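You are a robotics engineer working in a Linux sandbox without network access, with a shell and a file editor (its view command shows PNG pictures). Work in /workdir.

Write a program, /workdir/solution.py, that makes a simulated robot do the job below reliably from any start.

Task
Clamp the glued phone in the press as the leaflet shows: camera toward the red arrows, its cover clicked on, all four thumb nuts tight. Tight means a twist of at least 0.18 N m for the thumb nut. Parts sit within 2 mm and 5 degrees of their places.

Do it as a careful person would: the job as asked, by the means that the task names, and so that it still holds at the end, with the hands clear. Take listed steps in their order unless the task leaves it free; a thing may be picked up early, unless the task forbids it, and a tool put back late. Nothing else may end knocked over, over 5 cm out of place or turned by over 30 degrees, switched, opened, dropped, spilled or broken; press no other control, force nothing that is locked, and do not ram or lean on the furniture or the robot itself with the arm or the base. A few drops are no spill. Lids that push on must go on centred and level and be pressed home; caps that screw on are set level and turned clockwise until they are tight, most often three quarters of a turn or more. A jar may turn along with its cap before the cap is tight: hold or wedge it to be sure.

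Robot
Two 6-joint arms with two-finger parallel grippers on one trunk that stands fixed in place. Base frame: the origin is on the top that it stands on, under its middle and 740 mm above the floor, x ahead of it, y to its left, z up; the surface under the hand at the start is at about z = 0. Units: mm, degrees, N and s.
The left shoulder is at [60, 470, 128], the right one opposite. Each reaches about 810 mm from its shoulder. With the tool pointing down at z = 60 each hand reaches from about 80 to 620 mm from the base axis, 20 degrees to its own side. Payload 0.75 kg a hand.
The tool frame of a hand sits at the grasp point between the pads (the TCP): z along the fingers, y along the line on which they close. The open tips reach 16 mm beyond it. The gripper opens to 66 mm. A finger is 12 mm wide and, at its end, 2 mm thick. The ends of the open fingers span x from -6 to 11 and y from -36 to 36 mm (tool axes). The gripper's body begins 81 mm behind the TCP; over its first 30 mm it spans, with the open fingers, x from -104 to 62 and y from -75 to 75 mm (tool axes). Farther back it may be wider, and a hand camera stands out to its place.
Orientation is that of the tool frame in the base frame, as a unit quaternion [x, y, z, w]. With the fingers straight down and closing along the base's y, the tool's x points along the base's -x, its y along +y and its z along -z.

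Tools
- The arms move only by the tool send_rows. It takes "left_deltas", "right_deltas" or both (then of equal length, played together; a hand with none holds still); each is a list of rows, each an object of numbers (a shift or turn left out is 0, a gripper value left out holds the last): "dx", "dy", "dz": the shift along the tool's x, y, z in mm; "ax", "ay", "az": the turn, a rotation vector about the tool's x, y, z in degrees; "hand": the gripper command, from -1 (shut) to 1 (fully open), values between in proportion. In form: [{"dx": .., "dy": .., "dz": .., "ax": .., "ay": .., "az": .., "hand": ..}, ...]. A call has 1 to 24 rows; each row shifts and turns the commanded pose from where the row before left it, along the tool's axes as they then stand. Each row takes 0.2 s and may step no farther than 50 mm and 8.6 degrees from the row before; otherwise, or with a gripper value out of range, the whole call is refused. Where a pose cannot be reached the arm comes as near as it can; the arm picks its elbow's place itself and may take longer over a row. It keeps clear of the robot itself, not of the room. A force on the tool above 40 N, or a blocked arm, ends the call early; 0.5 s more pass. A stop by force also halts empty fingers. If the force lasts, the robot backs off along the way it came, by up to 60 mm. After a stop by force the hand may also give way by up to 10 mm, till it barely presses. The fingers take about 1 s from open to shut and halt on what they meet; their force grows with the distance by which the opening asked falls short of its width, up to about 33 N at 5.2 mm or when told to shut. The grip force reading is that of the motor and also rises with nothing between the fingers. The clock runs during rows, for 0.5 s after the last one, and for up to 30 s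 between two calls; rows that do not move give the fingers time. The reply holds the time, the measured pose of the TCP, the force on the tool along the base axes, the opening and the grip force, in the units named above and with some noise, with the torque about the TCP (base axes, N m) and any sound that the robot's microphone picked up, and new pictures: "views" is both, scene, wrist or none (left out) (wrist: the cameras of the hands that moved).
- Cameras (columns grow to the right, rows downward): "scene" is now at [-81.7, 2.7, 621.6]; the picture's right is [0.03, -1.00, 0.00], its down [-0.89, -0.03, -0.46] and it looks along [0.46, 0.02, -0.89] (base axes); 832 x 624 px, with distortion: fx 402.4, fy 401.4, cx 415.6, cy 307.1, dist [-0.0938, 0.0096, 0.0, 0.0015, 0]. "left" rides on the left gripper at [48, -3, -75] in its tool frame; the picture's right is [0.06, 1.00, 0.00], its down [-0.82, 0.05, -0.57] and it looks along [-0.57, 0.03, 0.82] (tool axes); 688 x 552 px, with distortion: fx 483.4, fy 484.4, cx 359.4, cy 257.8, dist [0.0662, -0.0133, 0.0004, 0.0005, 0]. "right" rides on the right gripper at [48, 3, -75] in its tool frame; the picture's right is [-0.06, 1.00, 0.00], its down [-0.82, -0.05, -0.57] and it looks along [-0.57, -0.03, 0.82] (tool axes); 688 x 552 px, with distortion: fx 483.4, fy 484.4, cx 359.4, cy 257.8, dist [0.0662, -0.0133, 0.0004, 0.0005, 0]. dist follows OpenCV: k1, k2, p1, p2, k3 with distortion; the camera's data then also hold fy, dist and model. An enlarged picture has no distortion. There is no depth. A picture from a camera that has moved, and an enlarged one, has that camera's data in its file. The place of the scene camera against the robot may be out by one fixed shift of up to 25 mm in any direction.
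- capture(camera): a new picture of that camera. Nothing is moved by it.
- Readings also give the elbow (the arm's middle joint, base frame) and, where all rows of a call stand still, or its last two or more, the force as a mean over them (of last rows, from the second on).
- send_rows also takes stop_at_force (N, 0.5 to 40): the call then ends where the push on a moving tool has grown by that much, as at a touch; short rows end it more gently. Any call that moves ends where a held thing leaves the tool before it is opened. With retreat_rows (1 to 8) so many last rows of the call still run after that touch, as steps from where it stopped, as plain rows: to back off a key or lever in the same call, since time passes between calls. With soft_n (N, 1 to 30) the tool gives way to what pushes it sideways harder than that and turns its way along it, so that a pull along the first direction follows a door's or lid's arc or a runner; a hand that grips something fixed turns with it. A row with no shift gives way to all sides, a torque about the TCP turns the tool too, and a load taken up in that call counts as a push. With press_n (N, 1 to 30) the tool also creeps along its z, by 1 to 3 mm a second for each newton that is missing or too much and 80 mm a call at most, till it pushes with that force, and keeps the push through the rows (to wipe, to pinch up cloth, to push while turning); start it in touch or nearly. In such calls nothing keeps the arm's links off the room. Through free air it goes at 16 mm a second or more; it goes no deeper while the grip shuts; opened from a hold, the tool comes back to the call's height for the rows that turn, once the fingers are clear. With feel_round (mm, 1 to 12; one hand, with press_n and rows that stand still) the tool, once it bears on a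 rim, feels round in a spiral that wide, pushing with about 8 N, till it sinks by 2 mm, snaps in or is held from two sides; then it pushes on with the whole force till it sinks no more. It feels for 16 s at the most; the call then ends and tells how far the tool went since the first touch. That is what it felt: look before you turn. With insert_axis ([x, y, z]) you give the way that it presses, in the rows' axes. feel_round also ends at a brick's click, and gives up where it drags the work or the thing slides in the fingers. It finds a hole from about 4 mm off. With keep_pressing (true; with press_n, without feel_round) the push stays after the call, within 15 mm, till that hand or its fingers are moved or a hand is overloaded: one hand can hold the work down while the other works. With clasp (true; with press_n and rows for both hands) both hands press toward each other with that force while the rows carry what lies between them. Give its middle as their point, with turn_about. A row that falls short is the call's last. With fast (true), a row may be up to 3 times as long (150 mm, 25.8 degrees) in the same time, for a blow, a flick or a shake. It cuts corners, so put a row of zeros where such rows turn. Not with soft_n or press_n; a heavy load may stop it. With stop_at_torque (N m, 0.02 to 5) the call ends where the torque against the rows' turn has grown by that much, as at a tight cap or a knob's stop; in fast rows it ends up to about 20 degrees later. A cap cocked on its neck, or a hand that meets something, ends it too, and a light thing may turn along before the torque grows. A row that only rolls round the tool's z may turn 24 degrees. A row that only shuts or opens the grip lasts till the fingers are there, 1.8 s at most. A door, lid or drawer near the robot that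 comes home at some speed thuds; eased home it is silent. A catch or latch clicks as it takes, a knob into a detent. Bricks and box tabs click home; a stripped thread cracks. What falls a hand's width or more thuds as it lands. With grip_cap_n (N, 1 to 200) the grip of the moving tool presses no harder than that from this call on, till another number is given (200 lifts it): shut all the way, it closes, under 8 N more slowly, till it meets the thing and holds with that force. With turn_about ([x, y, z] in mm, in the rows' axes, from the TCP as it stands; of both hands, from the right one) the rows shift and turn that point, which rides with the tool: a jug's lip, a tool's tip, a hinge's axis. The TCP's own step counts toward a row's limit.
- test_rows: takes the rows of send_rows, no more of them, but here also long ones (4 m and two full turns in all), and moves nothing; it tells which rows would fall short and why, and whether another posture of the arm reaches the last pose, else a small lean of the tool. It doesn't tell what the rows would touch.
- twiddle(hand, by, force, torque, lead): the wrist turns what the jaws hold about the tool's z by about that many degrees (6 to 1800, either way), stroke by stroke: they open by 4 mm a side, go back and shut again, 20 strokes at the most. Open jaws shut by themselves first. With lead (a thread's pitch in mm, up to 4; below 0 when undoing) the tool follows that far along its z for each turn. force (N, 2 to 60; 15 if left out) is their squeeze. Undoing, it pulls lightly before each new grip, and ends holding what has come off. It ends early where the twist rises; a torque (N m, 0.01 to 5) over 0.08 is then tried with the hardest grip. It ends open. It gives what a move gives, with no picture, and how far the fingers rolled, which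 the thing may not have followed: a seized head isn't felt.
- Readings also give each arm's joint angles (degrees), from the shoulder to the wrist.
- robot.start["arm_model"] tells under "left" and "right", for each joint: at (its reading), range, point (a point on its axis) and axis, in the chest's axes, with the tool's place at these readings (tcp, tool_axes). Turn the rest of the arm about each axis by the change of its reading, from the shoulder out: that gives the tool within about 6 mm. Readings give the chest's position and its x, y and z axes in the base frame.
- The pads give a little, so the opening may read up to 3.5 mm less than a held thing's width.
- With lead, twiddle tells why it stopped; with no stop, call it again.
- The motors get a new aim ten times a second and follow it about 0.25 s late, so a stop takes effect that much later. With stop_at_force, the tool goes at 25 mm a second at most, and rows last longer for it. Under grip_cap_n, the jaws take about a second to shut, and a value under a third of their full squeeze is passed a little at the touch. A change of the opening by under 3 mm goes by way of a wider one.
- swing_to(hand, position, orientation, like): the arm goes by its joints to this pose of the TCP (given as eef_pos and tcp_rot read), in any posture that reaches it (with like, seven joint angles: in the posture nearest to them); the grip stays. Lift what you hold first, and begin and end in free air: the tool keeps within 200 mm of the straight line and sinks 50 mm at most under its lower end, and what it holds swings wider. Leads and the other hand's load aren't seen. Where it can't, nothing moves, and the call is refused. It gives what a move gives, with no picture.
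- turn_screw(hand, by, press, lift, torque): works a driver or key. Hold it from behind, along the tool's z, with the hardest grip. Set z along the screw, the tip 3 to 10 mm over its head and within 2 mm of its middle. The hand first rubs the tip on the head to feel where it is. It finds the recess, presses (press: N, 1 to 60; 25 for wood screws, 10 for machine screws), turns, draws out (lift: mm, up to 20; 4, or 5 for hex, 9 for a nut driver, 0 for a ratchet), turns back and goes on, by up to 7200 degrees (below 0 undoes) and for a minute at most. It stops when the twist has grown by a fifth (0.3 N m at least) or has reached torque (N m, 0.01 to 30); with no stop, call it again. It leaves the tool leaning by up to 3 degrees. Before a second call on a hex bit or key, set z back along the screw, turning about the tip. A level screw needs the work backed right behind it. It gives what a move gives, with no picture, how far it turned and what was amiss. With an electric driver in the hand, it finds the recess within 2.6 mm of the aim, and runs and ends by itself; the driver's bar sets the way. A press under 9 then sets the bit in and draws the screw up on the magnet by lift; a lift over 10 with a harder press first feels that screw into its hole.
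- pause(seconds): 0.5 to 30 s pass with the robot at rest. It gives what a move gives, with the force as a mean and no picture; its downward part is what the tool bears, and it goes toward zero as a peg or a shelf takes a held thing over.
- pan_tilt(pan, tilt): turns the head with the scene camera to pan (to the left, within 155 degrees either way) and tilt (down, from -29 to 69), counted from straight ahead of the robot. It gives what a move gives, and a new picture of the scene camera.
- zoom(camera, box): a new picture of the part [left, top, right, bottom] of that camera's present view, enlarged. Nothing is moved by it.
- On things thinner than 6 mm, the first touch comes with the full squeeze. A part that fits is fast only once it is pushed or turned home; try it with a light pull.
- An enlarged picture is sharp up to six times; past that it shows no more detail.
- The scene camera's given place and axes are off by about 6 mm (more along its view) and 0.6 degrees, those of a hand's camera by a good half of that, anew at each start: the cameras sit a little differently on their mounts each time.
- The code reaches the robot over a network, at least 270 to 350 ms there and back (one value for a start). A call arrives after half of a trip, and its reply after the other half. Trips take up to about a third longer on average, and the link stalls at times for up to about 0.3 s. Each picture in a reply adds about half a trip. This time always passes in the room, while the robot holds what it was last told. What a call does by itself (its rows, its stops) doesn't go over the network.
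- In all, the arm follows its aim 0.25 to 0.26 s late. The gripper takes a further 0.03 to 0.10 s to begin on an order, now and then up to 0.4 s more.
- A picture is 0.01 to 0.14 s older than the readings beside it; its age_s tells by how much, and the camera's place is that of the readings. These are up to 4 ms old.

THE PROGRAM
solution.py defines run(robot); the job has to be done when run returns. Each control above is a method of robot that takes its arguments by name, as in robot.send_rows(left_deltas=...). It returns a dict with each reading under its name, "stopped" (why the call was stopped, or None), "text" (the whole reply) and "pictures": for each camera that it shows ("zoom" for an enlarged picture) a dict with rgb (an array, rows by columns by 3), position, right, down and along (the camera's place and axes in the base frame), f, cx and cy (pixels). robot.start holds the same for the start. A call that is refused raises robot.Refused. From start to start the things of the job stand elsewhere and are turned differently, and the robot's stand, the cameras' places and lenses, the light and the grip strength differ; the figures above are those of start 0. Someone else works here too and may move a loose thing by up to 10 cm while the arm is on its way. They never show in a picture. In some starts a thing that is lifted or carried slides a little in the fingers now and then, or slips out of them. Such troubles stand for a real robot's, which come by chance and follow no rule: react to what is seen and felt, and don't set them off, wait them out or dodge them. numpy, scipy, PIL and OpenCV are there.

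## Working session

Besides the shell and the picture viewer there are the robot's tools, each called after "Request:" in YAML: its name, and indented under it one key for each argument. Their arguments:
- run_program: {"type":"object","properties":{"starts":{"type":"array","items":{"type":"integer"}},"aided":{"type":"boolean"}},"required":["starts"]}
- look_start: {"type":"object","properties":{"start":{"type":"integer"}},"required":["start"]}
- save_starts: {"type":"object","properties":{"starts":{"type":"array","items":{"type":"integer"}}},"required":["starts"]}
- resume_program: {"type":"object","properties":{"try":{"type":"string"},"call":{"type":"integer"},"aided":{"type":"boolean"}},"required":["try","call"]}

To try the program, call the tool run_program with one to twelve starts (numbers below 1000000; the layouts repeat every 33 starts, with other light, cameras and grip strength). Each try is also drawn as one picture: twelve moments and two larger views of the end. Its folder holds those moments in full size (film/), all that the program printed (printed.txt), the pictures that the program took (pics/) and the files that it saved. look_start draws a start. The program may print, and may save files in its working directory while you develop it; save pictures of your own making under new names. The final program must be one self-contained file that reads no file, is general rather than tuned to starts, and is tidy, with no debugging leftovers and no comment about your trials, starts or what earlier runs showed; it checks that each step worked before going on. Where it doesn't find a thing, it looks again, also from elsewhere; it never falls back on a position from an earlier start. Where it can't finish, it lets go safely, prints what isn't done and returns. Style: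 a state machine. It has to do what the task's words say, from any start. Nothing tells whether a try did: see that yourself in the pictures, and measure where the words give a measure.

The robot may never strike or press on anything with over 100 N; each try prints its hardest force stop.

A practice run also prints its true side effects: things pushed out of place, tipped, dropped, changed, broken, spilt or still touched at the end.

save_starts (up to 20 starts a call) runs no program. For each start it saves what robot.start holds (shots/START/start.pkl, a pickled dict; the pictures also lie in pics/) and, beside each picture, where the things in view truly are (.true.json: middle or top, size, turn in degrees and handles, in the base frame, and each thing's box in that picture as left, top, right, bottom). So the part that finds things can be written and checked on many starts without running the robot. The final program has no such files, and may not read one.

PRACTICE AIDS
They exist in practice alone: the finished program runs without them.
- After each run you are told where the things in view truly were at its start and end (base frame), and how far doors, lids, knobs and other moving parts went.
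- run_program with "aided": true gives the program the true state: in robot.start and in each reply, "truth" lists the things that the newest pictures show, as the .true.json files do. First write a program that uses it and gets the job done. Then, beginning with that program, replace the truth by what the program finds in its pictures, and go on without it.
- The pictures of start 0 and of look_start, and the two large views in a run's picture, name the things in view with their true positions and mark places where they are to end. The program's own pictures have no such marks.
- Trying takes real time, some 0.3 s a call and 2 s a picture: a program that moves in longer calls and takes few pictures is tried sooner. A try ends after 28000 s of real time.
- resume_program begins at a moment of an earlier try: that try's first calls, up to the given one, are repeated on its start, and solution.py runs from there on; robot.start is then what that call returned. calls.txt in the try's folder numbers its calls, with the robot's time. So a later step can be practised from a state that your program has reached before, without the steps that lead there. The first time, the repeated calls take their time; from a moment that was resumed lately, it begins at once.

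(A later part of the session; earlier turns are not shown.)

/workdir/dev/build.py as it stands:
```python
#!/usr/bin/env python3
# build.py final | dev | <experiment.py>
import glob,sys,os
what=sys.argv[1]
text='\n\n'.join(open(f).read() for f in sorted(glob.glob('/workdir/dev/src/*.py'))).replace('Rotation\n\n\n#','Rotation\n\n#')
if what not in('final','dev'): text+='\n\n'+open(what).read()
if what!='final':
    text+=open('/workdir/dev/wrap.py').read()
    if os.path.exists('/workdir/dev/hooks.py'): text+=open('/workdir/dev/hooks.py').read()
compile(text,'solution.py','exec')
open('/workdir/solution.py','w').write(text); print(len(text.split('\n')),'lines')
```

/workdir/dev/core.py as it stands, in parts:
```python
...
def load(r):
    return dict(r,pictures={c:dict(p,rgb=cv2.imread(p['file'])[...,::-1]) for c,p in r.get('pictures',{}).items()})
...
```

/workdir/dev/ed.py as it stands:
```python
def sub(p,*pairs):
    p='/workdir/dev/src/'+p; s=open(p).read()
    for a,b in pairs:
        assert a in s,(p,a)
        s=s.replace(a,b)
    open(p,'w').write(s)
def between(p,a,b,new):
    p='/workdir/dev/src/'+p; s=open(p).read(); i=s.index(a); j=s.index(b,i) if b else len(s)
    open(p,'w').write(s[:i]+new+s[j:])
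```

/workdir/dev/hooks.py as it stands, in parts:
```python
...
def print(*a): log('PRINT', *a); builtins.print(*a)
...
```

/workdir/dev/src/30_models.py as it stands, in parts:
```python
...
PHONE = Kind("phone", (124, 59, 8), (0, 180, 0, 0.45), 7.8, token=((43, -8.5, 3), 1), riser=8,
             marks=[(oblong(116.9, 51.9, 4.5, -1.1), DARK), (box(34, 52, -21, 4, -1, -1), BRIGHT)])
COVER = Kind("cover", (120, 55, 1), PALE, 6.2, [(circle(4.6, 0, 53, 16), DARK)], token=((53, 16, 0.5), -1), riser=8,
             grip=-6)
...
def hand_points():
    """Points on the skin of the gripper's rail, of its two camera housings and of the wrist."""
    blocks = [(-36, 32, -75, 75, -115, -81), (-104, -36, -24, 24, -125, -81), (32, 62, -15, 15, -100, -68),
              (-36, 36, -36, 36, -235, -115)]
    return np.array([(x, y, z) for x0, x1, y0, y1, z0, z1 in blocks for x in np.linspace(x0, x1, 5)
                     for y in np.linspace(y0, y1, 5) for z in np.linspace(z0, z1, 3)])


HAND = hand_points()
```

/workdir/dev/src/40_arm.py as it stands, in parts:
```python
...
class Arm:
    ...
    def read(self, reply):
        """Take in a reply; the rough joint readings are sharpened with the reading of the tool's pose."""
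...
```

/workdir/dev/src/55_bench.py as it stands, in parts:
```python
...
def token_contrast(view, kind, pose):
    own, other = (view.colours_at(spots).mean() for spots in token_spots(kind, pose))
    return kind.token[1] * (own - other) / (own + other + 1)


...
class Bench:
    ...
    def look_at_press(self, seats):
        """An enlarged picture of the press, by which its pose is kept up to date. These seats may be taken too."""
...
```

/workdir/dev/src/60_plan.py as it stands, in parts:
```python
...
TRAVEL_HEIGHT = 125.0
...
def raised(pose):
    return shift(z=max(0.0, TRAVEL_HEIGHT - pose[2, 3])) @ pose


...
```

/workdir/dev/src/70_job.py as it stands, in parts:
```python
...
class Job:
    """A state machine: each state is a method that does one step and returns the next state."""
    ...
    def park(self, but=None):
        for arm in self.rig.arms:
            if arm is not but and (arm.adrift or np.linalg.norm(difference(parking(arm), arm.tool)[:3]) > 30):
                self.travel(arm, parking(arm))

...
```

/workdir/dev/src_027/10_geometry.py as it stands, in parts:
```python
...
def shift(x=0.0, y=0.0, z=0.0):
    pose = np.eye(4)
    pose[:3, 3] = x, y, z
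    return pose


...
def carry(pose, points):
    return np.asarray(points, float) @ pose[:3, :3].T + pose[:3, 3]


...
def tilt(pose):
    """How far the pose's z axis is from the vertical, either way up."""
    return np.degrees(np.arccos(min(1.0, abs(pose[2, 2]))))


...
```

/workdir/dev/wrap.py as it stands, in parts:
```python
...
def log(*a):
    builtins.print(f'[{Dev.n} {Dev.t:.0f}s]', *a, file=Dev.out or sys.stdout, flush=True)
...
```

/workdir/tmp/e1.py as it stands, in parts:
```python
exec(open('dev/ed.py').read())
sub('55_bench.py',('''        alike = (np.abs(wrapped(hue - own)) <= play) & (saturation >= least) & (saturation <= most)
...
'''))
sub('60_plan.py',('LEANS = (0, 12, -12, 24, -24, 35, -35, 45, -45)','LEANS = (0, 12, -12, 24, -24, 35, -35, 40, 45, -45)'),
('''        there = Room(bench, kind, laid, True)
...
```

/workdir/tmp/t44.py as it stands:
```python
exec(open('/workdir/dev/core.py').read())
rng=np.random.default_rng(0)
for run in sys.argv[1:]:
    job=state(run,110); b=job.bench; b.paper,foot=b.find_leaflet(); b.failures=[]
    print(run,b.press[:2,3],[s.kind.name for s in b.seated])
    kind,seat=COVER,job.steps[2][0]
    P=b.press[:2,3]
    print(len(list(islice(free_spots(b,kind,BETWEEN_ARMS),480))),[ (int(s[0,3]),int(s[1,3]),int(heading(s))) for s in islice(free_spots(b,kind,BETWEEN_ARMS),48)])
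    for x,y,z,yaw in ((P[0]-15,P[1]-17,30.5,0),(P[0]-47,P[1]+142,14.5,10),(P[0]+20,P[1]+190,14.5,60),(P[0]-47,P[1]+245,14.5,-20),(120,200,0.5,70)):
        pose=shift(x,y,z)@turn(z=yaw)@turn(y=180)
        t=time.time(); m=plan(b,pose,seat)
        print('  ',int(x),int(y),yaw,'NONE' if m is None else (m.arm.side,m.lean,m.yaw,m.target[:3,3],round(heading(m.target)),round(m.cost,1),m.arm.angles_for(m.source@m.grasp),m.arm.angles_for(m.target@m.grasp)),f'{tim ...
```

```bash
cd /workdir && python3 - <<'E'
exec(open('dev/ed.py').read())
sub('60_plan.py',("    return shift(z=max(0.0, TRAVEL_HEIGHT - pose[2, 3])) @ pose\n",
'''    """The tool's pose, lifted till the fingers and the rest of the hand pass over the press."""
    return shift(z=max(0.0, TRAVEL_HEIGHT - min(pose[2, 3], carry(pose, HAND)[:, 2].min() + 30))) @ pose
'''))
between('30_models.py',"    return np.array([(x, y, z) for x0, x1, y0, y1, z0, z1 in blocks","\n\n\nHAND = ",
'''    grids = [[np.linspace(low, high, (high - low) // 16 + 2) for low, high in np.reshape(block, (3, 2))]
             for block in blocks]
    return np.array([point for grid in grids for point in product(*grid)])''')
sub('30_models.py',("Points on the skin of the gripper's rail, of its two camera housings and of the wrist.","Points that fill the gripper's rail, its two camera housings and the wrist."))
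E
tail -16 dev/src/30_models.py; timeout 570 python3 tmp/t44.py 025_start29 022_start4 025_start8 | grep -v '^[0-9]* \[('
cat > dev/x9.py <<'E'
# ---- experiment: turn the cover (or the phone) face down on purpose; stop after the click
class X: flip = None
_run0 = run
def run(robot):
    k = int(abs(robot.start['left_eef_pos'][0]) * 10) % 6
    X.flip = [COVER, COVER, COVER, PHONE, None, None][k]
    log('EXPERIMENT', X.flip and X.flip.name)
    _run0(robot)
_fd = face_down
def face_down(view, kind, pose, blockers):
    if kind.token: log('   contrast', kind.name, round(float(token_contrast(view, kind, pose)), 2))
    return kind is X.flip or _fd(view, kind, pose, blockers)
_sd = Job.set_down
def set_down(s):
    r = _sd(s)
    if tilt(s.move.target) > 60: X.flip = None
    return r
Job.set_down = set_down
_cl = Job.click
def click(s):
    _cl(s); s.park(); s.bench.look_at_press([]); log('CLICKED'); builtins.print('clicked')
Job.click = click
Job.left_to_do = (lambda f: lambda s: f(s)[:3] + ['-'] * (len(f(s)) - 3))(Job.left_to_do)
E
python3 dev/build.py dev/x9.py; python3 - <<'E'
import pickle
for n in range(33):
    s=pickle.load(open(f'/workdir/shots/{n}/start.pkl','rb')); print(n,int(abs(s['left_eef_pos'][0])*10)%6,end='; ')
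E
```

```text
        x0, x1, y0, y1 = (np.interp(z, sections[:, 0], column) for column in sections[:, 1:].T)
        for x, y, side in product(np.linspace(x0, x1, 4), (y0, y1), (1, -1)):
            points.append((x, side * (y + opening / 2), z))
    return np.array(points)


def hand_points():
    """Points that fill the gripper's rail, its two camera housings and the wrist."""
    blocks = [(-36, 32, -75, 75, -115, -81), (-104, -36, -24, 24, -125, -81), (32, 62, -15, 15, -100, -68),
              (-36, 36, -36, 36, -235, -115)]
    grids = [[np.linspace(low, high, (high - low) // 16 + 2) for low, high in np.reshape(block, (3, 2))]
             for block in blocks]
    return np.array([point for grid in grids for point in product(*grid)])


HAND = hand_points()
025_start29 [311.29  24.21] ['green pad', 'phone']
   296 7 0 ('right', 180, 0, array([140.00,   0.00,   0.50]), -90, np.float64(14.3), array([62.95, 41.06, 62.76,  1.63, 76.43, 63.25]), array([80.02, 32.55, 84.29,  1.57, 63.42, -9.67])) 0s
   264 166 10 ('left', -156, 0, array([ 44.03, 100.00,  58.34]), 180, np.float64(15.0), array([ 44.88,  21.63, 104.54,  20.37,  69.14,  43.68]), array([  62.85,   36.57,  104.59,   61.72,   98.06, -146.61])) 0s
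   331 214 60 ('left', -156, 0, array([ 44.03, 100.00,  58.34]), 180, np.float64(21.2), array([ 29.63,  14.45, 116.02,  29.89,  53.43,  69.41]), array([  62.69,   36.61,  104.43,   61.60,   98.20, -146.55])) 0s
   264 269 -20 ('left', -156, 0, array([ 44.03, 100.00,  58.34]), 180, np.float64(14.0), array([ 38.99,  15.54, 114.67,   7.48,  72.38,  13.93]), array([  62.90,   36.56,  104.63,   61.75,   98.02, -146.62])) 0s
   120 200 70 ('left', 180, 180, array([140.00,   0.00,   0.50]), -90, np.float64(13.5), array([ 78.09,   1.23, 134.17,  -0.40,  44.17, -33.10]), array([ 80.70,  32.24,  84.77,  -0.38,  62.56, -10.52])) 1s
022_start4 [309.05 -25.35] ['green pad', 'phone']
   294 -42 0 ('right', 180, 0, array([120.00,  30.00,   0.50]), -120, np.float64(14.4), array([61.83, 32.18, 78.92, -2.11, 68.36, 63.16]), array([83.79, 37.85, 74.92, -2.14, 66.71, 25.13])) 0s
   262 116 10 ('left', -156, 0, array([64.03, 80.00, 58.34]), 180, np.float64(15.0), array([50.17, 27.62, 94.49, 19.91, 71.39, 53.17]), array([  62.21,   40.49,   96.47,   60.20,  100.52, -139.27])) 0s
   329 164 60 ('left', -156, 0, array([64.03, 80.00, 58.34]), 180, np.float64(21.0), array([ 36.82,  18.69, 109.45,  28.58,  52.70,  80.45]), array([  62.09,   40.53,   96.33,   60.12,  100.64, -139.22])) 0s
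   262 219 -20 ('left', -156, 0, array([64.03, 80.00, 58.34]), 180, np.float64(14.0), array([ 45.31,  20.74, 106.38,   8.37,  74.66,  23.11]), array([  62.26,   40.48,   96.52,   60.23,  100.48, -139.28])) 0s
   120 200 70 ('left', 180, 0, array([120.00,  30.00,   0.50]), -120, np.float64(14.0), array([ 77.87,   1.12, 134.44,  -1.73,  43.88, 150.17]), array([ 82.67,  26.60,  94.99,  -1.74,  57.86, 144.98])) 1s
025_start8 [316.52  26.64] ['green pad', 'phone']
   301 9 0 ('right', 180, 0, array([140.00,  20.00,   0.50]), -90, np.float64(15.2), array([63.59, 42.44, 60.24, -2.05, 79.19, 62.16]), array([ 81.34,  36.34,  77.46,  -2.10,  68.09, -10.07])) 0s
   269 168 10 ('left', -156, 0, array([145.97, 120.00,  58.34]), 0, np.float64(14.4), array([ 44.24,  22.38, 103.32,  20.54,  71.39,  43.01]), array([109.44,  31.86, 115.35, -68.47,  92.82, 148.07])) 0s
   336 216 60 ('left', -156, 0, array([145.97, 120.00,  58.34]), 0, np.float64(20.5), array([ 29.06,  15.37, 114.62,  30.08,  55.70,  68.88]), array([109.62,  31.86, 115.26, -68.33,  92.94, 148.03])) 0s
   269 271 -20 ('left', -156, 0, array([145.97, 120.00,  58.34]), 0, np.float64(13.4), array([ 38.33,  16.34, 113.42,   7.61,  74.53,  13.18]), array([109.39,  31.86, 115.38, -68.52,  92.79, 148.08])) 0s
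   120 200 70 ('left', 180, 180, array([140.00,  20.00,   0.50]), -90, np.float64(13.5), array([ 78.10,   1.70, 133.50,   0.01,  46.00, -33.37]), array([ 80.27,  29.38,  89.92,   0.03,  61.90, -11.22])) 1s
2179 lines
0 3; 1 0; 2 3; 3 4; 4 1; 5 2; 6 0; 7 2; 8 1; 9 5; 10 0; 11 4; 12 3; 13 3; 14 2; 15 4; 16 3; 17 4; 18 5; 19 4; 20 4; 21 2; 22 4; 23 2; 24 2; 25 5; 26 1; 27 5; 28 0; 29 3; 30 1; 31 1; 32 5; 
```

Request:
run_program:
  starts: [1,5,8,23,2,13,9,11,86]
  aided: true

```text
start 1: the program ran to its end; ended at 348 s after 181 calls; force stops 0; side effects: none; picture: runs/029_start1/film.png
truly, at the start (base frame, mm): green press pad middle [263.0, 167.0, 17.0], turned -90.0 degrees; glued phone middle [407.0, 167.0, 18.0], turned -90.0 degrees; orange press pad middle [394.0, 253.0, 11.0], turned 85.0 degrees; press bar middle [389.0, -161.0, 11.0], turned -90.0 degrees; press bar middle [452.0, -143.0, 11.0], turned 69.0 degrees; stop sleeve middle [440.0, 90.0, 18.0], turned 146.0 degrees; buffer ring middle [429.0, 53.0, 10.0], turned -114.0 degrees; stop sleeve middle [247.0, -86.0, 18.0], turned -175.0 degrees; buffer ring middle [156.0, 99.0, 4.0], turned 157.0 degrees; stop sleeve middle [341.0, -103.0, 18.0], turned -28.0 degrees; buffer ring middle [378.0, -255.0, 10.0], turned 14.0 degrees; stop sleeve middle [210.0, -100.0, 18.0], turned 54.0 degrees; buffer ring middle [101.0, -98.0, 4.0], turned 5.0 degrees; white phone cover middle [263.0, 270.0, 15.0], turned -90.0 degrees; thumb nut middle [431.0, 12.0, 13.0], turned 97.0 degrees; thumb nut middle [151.0, -64.0, 7.0], turned 53.0 degrees
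truly, at the end (base frame, mm): green press pad middle [310.0, 25.0, 19.0], turned -90.0 degrees; glued phone middle [311.0, 24.0, 26.0], turned -90.0 degrees; orange press pad middle [394.0, 253.0, 11.0], turned 85.0 degrees; press bar middle [389.0, -161.0, 11.0], turned -90.0 degrees; press bar middle [452.0, -143.0, 11.0], turned 69.0 degrees; stop sleeve middle [440.0, 90.0, 18.0], turned 146.0 degrees; buffer ring middle [429.0, 53.0, 10.0], turned -114.0 degrees; stop sleeve middle [247.0, -86.0, 18.0], turned -175.0 degrees; buffer ring middle [156.0, 99.0, 4.0], turned 157.0 degrees; stop sleeve middle [341.0, -103.0, 18.0], turned -28.0 degrees; buffer ring middle [378.0, -255.0, 10.0], turned 14.0 degrees; stop sleeve middle [210.0, -100.0, 18.0], turned 54.0 degrees; buffer ring middle [101.0, -98.0, 4.0], turned 5.0 degrees; white phone cover middle [311.0, 24.0, 30.0], turned -90.0 degrees; thumb nut middle [431.0, 12.0, 13.0], turned 97.0 degrees; thumb nut middle [151.0, -64.0, 7.0], turned 53.0 degrees
clicked

start 5: the program ran to its end; ended at 354 s after 185 calls; force stops 0; side effects: none; picture: runs/029_start5/film.png
truly, at the start (base frame, mm): green press pad middle [263.0, 167.0, 17.0], turned -90.0 degrees; glued phone middle [407.0, 167.0, 18.0], turned -90.0 degrees; orange press pad middle [383.0, 290.0, 11.0], turned 2.0 degrees; press bar middle [389.0, -161.0, 11.0], turned -90.0 degrees; press bar middle [445.0, -161.0, 11.0], turned -90.0 degrees; stop sleeve middle [182.0, -99.0, 12.0], turned -135.0 degrees; buffer ring middle [130.0, -155.0, 4.0], turned -36.0 degrees; stop sleeve middle [211.0, -342.0, 12.0], turned -129.0 degrees; buffer ring middle [459.0, 22.0, 10.0], turned -174.0 degrees; stop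 sleeve middle [172.0, -154.0, 7.0], turned -90.0 degrees; buffer ring middle [86.0, -86.0, 4.0], turned -150.0 degrees; stop sleeve middle [192.0, 8.0, 18.0], turned 176.0 degrees; buffer ring middle [427.0, -43.0, 10.0], turned 16.0 degrees; white phone cover middle [263.0, 270.0, 15.0], turned -90.0 degrees; thumb nut middle [66.0, -203.0, 7.0], turned 58.0 degrees; thumb nut middle [135.0, -57.0, 7.0], turned -28.0 degrees
truly, at the end (base frame, mm): green press pad middle [310.0, 25.0, 19.0], turned -90.0 degrees; glued phone middle [311.0, 25.0, 26.0], turned -90.0 degrees; orange press pad middle [383.0, 290.0, 11.0], turned 2.0 degrees; press bar middle [389.0, -161.0, 11.0], turned -90.0 degrees; press bar middle [445.0, -161.0, 11.0], turned -90.0 degrees; stop sleeve middle [182.0, -99.0, 12.0], turned -135.0 degrees; buffer ring middle [130.0, -155.0, 4.0], turned -36.0 degrees; stop sleeve middle [211.0, -342.0, 12.0], turned -129.0 degrees; buffer ring middle [459.0, 22.0, 10.0], turned -174.0 degrees; stop sleeve middle [172.0, -154.0, 7.0], turned -90.0 degrees; buffer ring middle [86.0, -86.0, 4.0], turned -150.0 degrees; stop sleeve middle [192.0, 8.0, 18.0], turned 176.0 degrees; buffer ring middle [427.0, -43.0, 10.0], turned 16.0 degrees; white phone cover middle [311.0, 25.0, 30.0], turned -90.0 degrees; thumb nut middle [66.0, -203.0, 7.0], turned 58.0 degrees; thumb nut middle [135.0, -57.0, 7.0], turned -28.0 degrees
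clicked

start 8: the program ran to its end; ended at 389 s after 212 calls; force stops 0; side effects: none; picture: runs/029_start8/film.png
truly, at the start (base frame, mm): green press pad middle [263.0, 167.0, 17.0], turned -90.0 degrees; glued phone middle [407.0, 167.0, 18.0], turned -90.0 degrees; orange press pad middle [432.0, 283.0, 11.0], turned -133.0 degrees; press bar middle [389.0, -161.0, 11.0], turned -90.0 degrees; press bar middle [260.0, -155.0, 11.0], turned 176.0 degrees; stop sleeve middle [138.0, -161.0, 12.0], turned -37.0 degrees; buffer ring middle [270.0, -262.0, 10.0], turned -87.0 degrees; stop sleeve middle [223.0, -98.0, 18.0], turned -111.0 degrees; buffer ring middle [449.0, 95.0, 10.0], turned -60.0 degrees; stop sleeve middle [153.0, -78.0, 12.0], turned -159.0 degrees; buffer ring middle [181.0, -250.0, 4.0], turned -156.0 degrees; stop sleeve middle [77.0, -264.0, 12.0], turned 116.0 degrees; buffer ring middle [548.0, -232.0, 4.0], turned -130.0 degrees; white phone cover middle [263.0, 270.0, 15.0], turned -90.0 degrees; thumb nut middle [462.0, -288.0, 7.0], turned -179.0 degrees; thumb nut middle [198.0, 21.0, 13.0], turned 19.0 degrees
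truly, at the end (base frame, mm): green press pad middle [310.0, 25.0, 19.0], turned -90.0 degrees; glued phone middle [310.0, 25.0, 26.0], turned -90.0 degrees; orange press pad middle [432.0, 283.0, 11.0], turned -133.0 degrees; press bar middle [389.0, -161.0, 11.0], turned -90.0 degrees; press bar middle [260.0, -155.0, 11.0], turned 176.0 degrees; stop sleeve middle [138.0, -161.0, 12.0], turned -37.0 degrees; buffer ring middle [270.0, -262.0, 10.0], turned -87.0 degrees; stop sleeve middle [223.0, -98.0, 18.0], turned -111.0 degrees; buffer ring middle [449.0, 95.0, 10.0], turned -60.0 degrees; stop sleeve middle [153.0, -78.0, 12.0], turned -159.0 degrees; buffer ring middle [181.0, -250.0, 4.0], turned -156.0 degrees; stop sleeve middle [77.0, -264.0, 12.0], turned 116.0 degrees; buffer ring middle [548.0, -232.0, 4.0], turned -130.0 degrees; white phone cover middle [310.0, 25.0, 30.0], turned -90.0 degrees; thumb nut middle [462.0, -288.0, 7.0], turned -179.0 degrees; thumb nut middle [198.0, 21.0, 13.0], turned 19.0 degrees
Setback in set_down: the left arm stopped: stopped in row 24 (left hand): the held thing left the tool; the commanded pose is now the measured one.
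Setback in fetch: the cover does not lie as it was seen.
clicked

start 23: the program ran to its end; ended at 580 s after 310 calls; force stops 0; side effects: none; picture: runs/029_start23/film.png
truly, at the start (base frame, mm): green press pad middle [263.0, 167.0, 17.0], turned -90.0 degrees; glued phone middle [407.0, 167.0, 18.0], turned -90.0 degrees; orange press pad middle [419.0, 339.0, 9.0], turned 92.0 degrees; press bar middle [389.0, -161.0, 11.0], turned -90.0 degrees; press bar middle [516.0, -220.0, 9.0], turned 174.0 degrees; stop sleeve middle [106.0, -53.0, 12.0], turned 6.0 degrees; buffer ring middle [446.0, 43.0, 10.0], turned 110.0 degrees; stop sleeve middle [380.0, 115.0, 18.0], turned -108.0 degrees; buffer ring middle [236.0, -123.0, 10.0], turned 24.0 degrees; stop sleeve middle [417.0, -50.0, 18.0], turned -40.0 degrees; buffer ring middle [367.0, -255.0, 10.0], turned -31.0 degrees; stop sleeve middle [292.0, -252.0, 18.0], turned 129.0 degrees; buffer ring middle [115.0, -113.0, 4.0], turned -27.0 degrees; white phone cover middle [263.0, 270.0, 15.0], turned -90.0 degrees; thumb nut middle [142.0, 127.0, 7.0], turned 100.0 degrees; thumb nut middle [432.0, 84.0, 13.0], turned 170.0 degrees
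truly, at the end (base frame, mm): green press pad middle [310.0, 25.0, 19.0], turned -90.0 degrees; glued phone middle [310.0, 24.0, 26.0], turned -90.0 degrees; orange press pad middle [419.0, 339.0, 9.0], turned 92.0 degrees; press bar middle [389.0, -161.0, 11.0], turned -90.0 degrees; press bar middle [516.0, -220.0, 9.0], turned 175.0 degrees; stop sleeve middle [106.0, -53.0, 12.0], turned 6.0 degrees; buffer ring middle [446.0, 43.0, 10.0], turned 110.0 degrees; stop sleeve middle [380.0, 115.0, 18.0], turned -108.0 degrees; buffer ring middle [236.0, -123.0, 10.0], turned 24.0 degrees; stop sleeve middle [417.0, -50.0, 18.0], turned -40.0 degrees; buffer ring middle [367.0, -255.0, 10.0], turned -31.0 degrees; stop sleeve middle [292.0, -252.0, 18.0], turned 129.0 degrees; buffer ring middle [115.0, -113.0, 4.0], turned -27.0 degrees; white phone cover middle [310.0, 24.0, 30.0], turned -89.0 degrees; thumb nut middle [142.0, 127.0, 7.0], turned 100.0 degrees; thumb nut middle [432.0, 84.0, 13.0], turned 170.0 degrees
Setback in insert: the phone does not go into its place.
clicked

start 2: the program ran to its end; ended at 2134 s after 1344 calls; force stops 0; side effects: none; picture: runs/029_start2/film.png
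truly, at the start (base frame, mm): green press pad middle [263.0, 167.0, 17.0], turned -90.0 degrees; glued phone middle [407.0, 167.0, 18.0], turned -90.0 degrees; orange press pad middle [422.0, 264.0, 11.0], turned -54.0 degrees; press bar middle [389.0, -161.0, 11.0], turned -90.0 degrees; press bar middle [445.0, -161.0, 11.0], turned -90.0 degrees; stop sleeve middle [419.0, -45.0, 18.0], turned 0.0 degrees; buffer ring middle [213.0, -264.0, 10.0], turned -73.0 degrees; stop sleeve middle [412.0, -16.0, 18.0], turned -93.0 degrees; buffer ring middle [127.0, -258.0, 4.0], turned 76.0 degrees; stop sleeve middle [267.0, -174.0, 18.0], turned -136.0 degrees; buffer ring middle [109.0, -111.0, 4.0], turned 112.0 degrees; stop sleeve middle [194.0, -21.0, 18.0], turned -123.0 degrees; buffer ring middle [137.0, -207.0, 4.0], turned -80.0 degrees; white phone cover middle [263.0, 270.0, 15.0], turned -90.0 degrees; thumb nut middle [139.0, 175.0, 7.0], turned 87.0 degrees; thumb nut middle [351.0, -71.0, 13.0], turned -174.0 degrees
truly, at the end (base frame, mm): green press pad middle [310.0, 25.0, 19.0], turned -90.0 degrees; glued phone middle [68.0, 112.0, 4.0], turned -89.0 degrees; orange press pad middle [422.0, 264.0, 11.0], turned -54.0 degrees; press bar middle [389.0, -161.0, 11.0], turned -90.0 degrees; press bar middle [445.0, -161.0, 11.0], turned -90.0 degrees; stop sleeve middle [419.0, -45.0, 18.0], turned 0.0 degrees; buffer ring middle [213.0, -264.0, 10.0], turned -73.0 degrees; stop sleeve middle [412.0, -16.0, 18.0], turned -93.0 degrees; buffer ring middle [127.0, -258.0, 4.0], turned 76.0 degrees; stop sleeve middle [267.0, -174.0, 18.0], turned -136.0 degrees; buffer ring middle [109.0, -111.0, 4.0], turned 112.0 degrees; stop sleeve middle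 [194.0, -21.0, 18.0], turned -123.0 degrees; buffer ring middle [137.0, -207.0, 4.0], turned -80.0 degrees; white phone cover middle [263.0, 270.0, 15.0], turned -90.0 degrees; thumb nut middle [139.0, 175.0, 7.0], turned 87.0 degrees; thumb nut middle [351.0, -71.0, 13.0], turned -174.0 degrees
Setback in search: no phone that can be taken is to be seen.
Setback in search: no phone that can be taken is to be seen.
Setback in search: no phone that can be taken is to be seen.
Setback in search: no phone that can be taken is to be seen.
Setback in search: no phone that can be taken is to be seen.
Setback in search: no phone that can be taken is to be seen.
Setback in search: no phone that can be taken is to be seen.
Setback in fetch: the fingers did not close on the phone.
Setback in fetch: the phone does not lie as it was seen.
Setback in fetch: the fingers did not close on the phone.
Setback in fetch: the phone does not lie as it was seen.
Setback in fetch: the phone does not lie as it was seen.
Not done: phone not in place, cover not in place, orange pad not in place, -, -, -, -, -, -, -, -, -, -, -, -, -, -, -, -, -, -, -.

start 13: the program ran to its end; ended at 2896 s after 1934 calls; force stops 0; side effects: none; picture: runs/029_start13/film.png
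truly, at the start (base frame, mm): green press pad middle [263.0, 217.0, 17.0], turned -90.0 degrees; glued phone middle [407.0, 217.0, 18.0], turned -90.0 degrees; orange press pad middle [394.0, 335.0, 11.0], turned -144.0 degrees; press bar middle [403.0, -81.0, 11.0], turned 92.0 degrees; press bar middle [452.0, -68.0, 11.0], turned 82.0 degrees; stop sleeve middle [282.0, -213.0, 18.0], turned 153.0 degrees; buffer ring middle [130.0, -107.0, 4.0], turned 35.0 degrees; stop sleeve middle [162.0, 113.0, 12.0], turned 159.0 degrees; buffer ring middle [146.0, -60.0, 4.0], turned -24.0 degrees; stop sleeve middle [216.0, -303.0, 12.0], turned 71.0 degrees; buffer ring middle [442.0, 65.0, 10.0], turned -129.0 degrees; stop sleeve middle [277.0, -61.0, 18.0], turned 36.0 degrees; buffer ring middle [544.0, -174.0, 4.0], turned -5.0 degrees; white phone cover middle [263.0, 320.0, 15.0], turned -90.0 degrees; thumb nut middle [350.0, -144.0, 13.0], turned 174.0 degrees; thumb nut middle [153.0, -8.0, 7.0], turned 137.0 degrees
truly, at the end (base frame, mm): green press pad middle [310.0, 75.0, 19.0], turned -90.0 degrees; glued phone middle [109.0, 157.0, 4.0], turned 122.0 degrees; orange press pad middle [394.0, 335.0, 11.0], turned -144.0 degrees; press bar middle [403.0, -81.0, 11.0], turned 93.0 degrees; press bar middle [452.0, -68.0, 11.0], turned 83.0 degrees; stop sleeve middle [282.0, -213.0, 18.0], turned 153.0 degrees; buffer ring middle [130.0, -107.0, 4.0], turned 35.0 degrees; stop sleeve middle [162.0, 113.0, 12.0], turned 159.0 degrees; buffer ring middle [146.0, -60.0, 4.0], turned -24.0 degrees; stop sleeve middle [216.0, -303.0, 12.0], turned 71.0 degrees; buffer ring middle [442.0, 65.0, 10.0], turned -128.0 degrees; stop sleeve middle [277.0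, -61.0, 18.0], turned 36.0 degrees; buffer ring middle [544.0, -174.0, 4.0], turned -5.0 degrees; white phone cover middle [263.0, 320.0, 15.0], turned -90.0 degrees; thumb nut middle [350.0, -144.0, 13.0], turned 174.0 degrees; thumb nut middle [153.0, -8.0, 7.0], turned 137.0 degrees
Setback in search: no phone that can be taken is to be seen.
Setback in search: no phone that can be taken is to be seen.
Setback in fetch: the phone does not lie as it was seen.
Setback in search: no phone that can be taken is to be seen.
Setback in search: no phone that can be taken is to be seen.
Setback in search: no phone that can be taken is to be seen.
Setback in search: no phone that can be taken is to be seen.
Setback in search: no phone that can be taken is to be seen.
Setback in search: no phone that can be taken is to be seen.
Setback in search: no phone that can be taken is to be seen.
Setback in fetch: the phone does not lie as it was seen.
Setback in search: no phone that can be taken is to be seen.
Setback in fetch: the phone does not lie as it was seen.
Not done: phone not in place, cover not in place, orange pad not in place, -, -, -, -, -, -, -, -, -, -, -, -, -, -, -, -, -, -, -.

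start 9: the program ran to its end; ended at 207 s after 115 calls; force stops 0; side effects: none; picture: runs/029_start9/film.png
truly, at the start (base frame, mm): green press pad middle [263.0, 167.0, 17.0], turned -90.0 degrees; glued phone middle [407.0, 167.0, 18.0], turned -90.0 degrees; orange press pad middle [436.0, 303.0, 11.0], turned -101.0 degrees; press bar middle [399.0, -180.0, 11.0], turned -95.0 degrees; press bar middle [445.0, -161.0, 11.0], turned -90.0 degrees; stop sleeve middle [268.0, -118.0, 18.0], turned -148.0 degrees; buffer ring middle [94.0, -141.0, 4.0], turned 25.0 degrees; stop sleeve middle [124.0, -19.0, 12.0], turned -97.0 degrees; buffer ring middle [73.0, -194.0, 4.0], turned -95.0 degrees; stop sleeve middle [180.0, 87.0, 12.0], turned 72.0 degrees; buffer ring middle [118.0, -293.0, 4.0], turned -125.0 degrees; stop sleeve middle [157.0, -40.0, 12.0], turned 152.0 degrees; buffer ring middle [333.0, -140.0, 10.0], turned 141.0 degrees; white phone cover middle [263.0, 270.0, 15.0], turned -90.0 degrees; thumb nut middle [418.0, 46.0, 13.0], turned -171.0 degrees; thumb nut middle [429.0, -48.0, 13.0], turned -112.0 degrees
truly, at the end (base frame, mm): green press pad middle [310.0, 25.0, 19.0], turned -90.0 degrees; glued phone middle [310.0, 24.0, 26.0], turned -90.0 degrees; orange press pad middle [436.0, 303.0, 11.0], turned -101.0 degrees; press bar middle [399.0, -180.0, 11.0], turned -95.0 degrees; press bar middle [445.0, -161.0, 11.0], turned -90.0 degrees; stop sleeve middle [268.0, -118.0, 18.0], turned -148.0 degrees; buffer ring middle [94.0, -141.0, 4.0], turned 25.0 degrees; stop sleeve middle [124.0, -19.0, 12.0], turned -97.0 degrees; buffer ring middle [73.0, -194.0, 4.0], turned -95.0 degrees;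 stop sleeve middle [180.0, 87.0, 12.0], turned 72.0 degrees; buffer ring middle [118.0, -293.0, 4.0], turned -125.0 degrees; stop sleeve middle [157.0, -40.0, 12.0], turned 152.0 degrees; buffer ring middle [333.0, -140.0, 10.0], turned 141.0 degrees; white phone cover middle [310.0, 24.0, 30.0], turned -90.0 degrees; thumb nut middle [418.0, 46.0, 13.0], turned -171.0 degrees; thumb nut middle [429.0, -48.0, 13.0], turned -112.0 degrees
clicked

start 11: the program ran to its end; ended at 210 s after 121 calls; force stops 0; side effects: none; picture: runs/029_start11/film.png
truly, at the start (base frame, mm): green press pad middle [263.0, 167.0, 17.0], turned -90.0 degrees; glued phone middle [407.0, 167.0, 18.0], turned -90.0 degrees; orange press pad middle [372.0, 279.0, 11.0], turned -11.0 degrees; press bar middle [389.0, -161.0, 11.0], turned -90.0 degrees; press bar middle [445.0, -161.0, 11.0], turned -90.0 degrees; stop sleeve middle [227.0, -161.0, 18.0], turned -87.0 degrees; buffer ring middle [180.0, -155.0, 4.0], turned 171.0 degrees; stop sleeve middle [289.0, 117.0, 18.0], turned -90.0 degrees; buffer ring middle [92.0, -85.0, 4.0], turned -177.0 degrees; stop sleeve middle [194.0, 9.0, 18.0], turned -9.0 degrees; buffer ring middle [437.0, -322.0, 4.0], turned -165.0 degrees; stop sleeve middle [217.0, -121.0, 18.0], turned -44.0 degrees; buffer ring middle [129.0, -57.0, 4.0], turned -107.0 degrees; white phone cover middle [263.0, 270.0, 15.0], turned -90.0 degrees; thumb nut middle [443.0, -17.0, 13.0], turned 155.0 degrees; thumb nut middle [286.0, -89.0, 13.0], turned 87.0 degrees
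truly, at the end (base frame, mm): green press pad middle [310.0, 25.0, 19.0], turned -90.0 degrees; glued phone middle [311.0, 25.0, 26.0], turned -90.0 degrees; orange press pad middle [372.0, 279.0, 11.0], turned -11.0 degrees; press bar middle [389.0, -161.0, 11.0], turned -90.0 degrees; press bar middle [445.0, -161.0, 11.0], turned -90.0 degrees; stop sleeve middle [227.0, -161.0, 18.0], turned -87.0 degrees; buffer ring middle [180.0, -155.0, 4.0], turned 171.0 degrees; stop sleeve middle [289.0, 117.0, 18.0], turned -90.0 degrees; buffer ring middle [92.0, -85.0, 4.0], turned -177.0 degrees; stop sleeve middle [194.0, 9.0, 18.0], turned -9.0 degrees; buffer ring middle [437.0, -322.0, 4.0], turned -165.0 degrees; stop sleeve middle [217.0, -121.0, 18.0], turned -44.0 degrees; buffer ring middle [129.0, -57.0, 4.0], turned -107.0 degrees; white phone cover middle [311.0, 25.0, 30.0], turned -89.0 degrees; thumb nut middle [443.0, -17.0, 13.0], turned 155.0 degrees; thumb nut middle [286.0, -89.0, 13.0], turned 87.0 degrees
clicked

start 86: the program ran to its end; ended at 211 s after 122 calls; force stops 0; side effects: none; picture: runs/029_start86/film.png
truly, at the start (base frame, mm): green press pad middle [263.0, 167.0, 17.0], turned -90.0 degrees; glued phone middle [407.0, 167.0, 18.0], turned -90.0 degrees; orange press pad middle [471.0, 313.0, 11.0], turned 119.0 degrees; press bar middle [389.0, -161.0, 11.0], turned -90.0 degrees; press bar middle [435.0, -122.0, 11.0], turned -96.0 degrees; stop sleeve middle [476.0, -77.0, 18.0], turned -92.0 degrees; buffer ring middle [76.0, -18.0, 4.0], turned -124.0 degrees; stop sleeve middle [412.0, 86.0, 18.0], turned 112.0 degrees; buffer ring middle [353.0, -128.0, 10.0], turned -21.0 degrees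; stop sleeve middle [226.0, -110.0, 18.0], turned -76.0 degrees; buffer ring middle [163.0, -24.0, 4.0], turned 134.0 degrees; stop sleeve middle [87.0, -108.0, 12.0], turned 10.0 degrees; buffer ring middle [326.0, -230.0, 10.0], turned 37.0 degrees; white phone cover middle [263.0, 270.0, 15.0], turned -90.0 degrees; thumb nut middle [152.0, 131.0, 7.0], turned -33.0 degrees; thumb nut middle [187.0, -329.0, 7.0], turned 121.0 degrees
truly, at the end (base frame, mm): green press pad middle [310.0, 24.0, 19.0], turned -90.0 degrees; glued phone middle [310.0, 24.0, 26.0], turned -90.0 degrees; orange press pad middle [471.0, 313.0, 11.0], turned 119.0 degrees; press bar middle [389.0, -161.0, 11.0], turned -90.0 degrees; press bar middle [435.0, -122.0, 11.0], turned -96.0 degrees; stop sleeve middle [476.0, -77.0, 18.0], turned -92.0 degrees; buffer ring middle [76.0, -18.0, 4.0], turned -124.0 degrees; stop sleeve middle [412.0, 86.0, 18.0], turned 112.0 degrees; buffer ring middle [353.0, -128.0, 10.0], turned -21.0 degrees; stop sleeve middle [226.0, -110.0, 18.0], turned -76.0 degrees; buffer ring middle [163.0, -24.0, 4.0], turned 134.0 degrees; stop sleeve middle [87.0, -108.0, 12.0], turned 10.0 degrees; buffer ring middle [326.0, -230.0, 10.0], turned 38.0 degrees; white phone cover middle [310.0, 24.0, 30.0], turned -90.0 degrees; thumb nut middle [152.0, 131.0, 7.0], turned -33.0 degrees; thumb nut middle [187.0, -329.0, 7.0], turned 121.0 degrees
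clicked
```

```bash
cd /workdir && ls dev dev/src && wc -l dev/src/*.py && ls runs | tail -12 && grep -h -i contrast runs/029_*/log.txt | head -60
```

```text
dev:
a1.py
ba.py
ba2.py
build.py
cal.py
cases.py
core.py
e1.py
e2.py
e3.py
e4.py
e5.py
ed.py
fing.py
hooks.py
kin.py
lg.sh
lib0.py
lib1.py
nuts.py
plot.py
resume.txt
solution_027.py
src
src_020
src_021
src_022
src_025
src_026
src_027
vis0.py
wrap.py
x1.py
x2.py
x3.py
x4.py
x5.py
x6.py
x7.py
x8.py
x9.py
xs.py

dev/src:
00_head.py
10_geometry.py
20_vision.py
30_models.py
40_arm.py
50_calib.py
55_bench.py
60_plan.py
70_job.py
   11 dev/src/00_head.py
   90 dev/src/10_geometry.py
  249 dev/src/20_vision.py
  142 dev/src/30_models.py
  349 dev/src/40_arm.py
   75 dev/src/50_calib.py
  386 dev/src/55_bench.py
  223 dev/src/60_plan.py
  487 dev/src/70_job.py
 2012 total
027_start89
027_start93
028_start65
029_start1
029_start11
029_start13
029_start2
029_start23
029_start5
029_start8
029_start86
029_start9
[70 125s]    contrast phone 0.65
[89 156s]    contrast cover 0.78
[107 199s]    contrast cover 0.72
[130 252s]    contrast cover 0.08
[153 296s]    contrast cover 0.8
[75 130s]    contrast phone 0.65
[97 164s]    contrast cover 0.78
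[71 120s]    contrast phone 0.63
[180 281s]    contrast phone 0.0
[303 473s]    contrast phone 0.0
[342 524s]    contrast phone 0.01
[471 722s]    contrast phone 0.2
[485 752s]    contrast phone -0.15
[545 834s]    contrast phone -0.01
[568 868s]    contrast phone 0.0
[729 1096s]    contrast phone 0.0
[841 1273s]    contrast phone 0.09
[880 1323s]    contrast phone 0.01
[1041 1562s]    contrast phone 0.01
[1119 1684s]    contrast phone 0.14
[1202 1798s]    contrast phone 0.0
[1354 2022s]    contrast phone 0.0
[1515 2255s]    contrast phone 0.01
[1676 2491s]    contrast phone -0.0
[1725 2577s]    contrast phone 0.07
[1764 2626s]    contrast phone 0.0
[1811 2705s]    contrast phone 0.12
[1925 2862s]    contrast phone 0.0
[74 132s]    contrast phone 0.65
[1213 1902s]    contrast phone 0.12
[1245 1952s]    contrast phone 0.17
[1278 2007s]    contrast phone -0.08
[1318 2068s]    contrast phone 0.17
[1335 2109s]    contrast phone 0.17
[75 129s]    contrast phone 0.64
[159 287s]    contrast phone 0.64
[184 323s]    contrast cover 0.73
[202 355s]    contrast cover 0.76
[230 418s]    contrast cover 0.0
[254 468s]    contrast cover 0.8
[276 515s]    contrast cover 0.8
[79 140s]    contrast phone 0.65
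[97 169s]    contrast cover 0.77
[114 203s]    contrast cover 0.73
[137 247s]    contrast cover 0.02
[159 296s]    contrast cover 0.8
[81 139s]    contrast phone 0.66
[104 175s]    contrast cover 0.78
[120 208s]    contrast cover 0.74
[142 251s]    contrast cover 0.0
[152 271s]    contrast cover 0.01
[175 317s]    contrast cover 0.62
[70 124s]    contrast phone 0.66
[92 158s]    contrast cover 0.77
[70 126s]    contrast phone 0.66
[89 157s]    contrast cover 0.78
```

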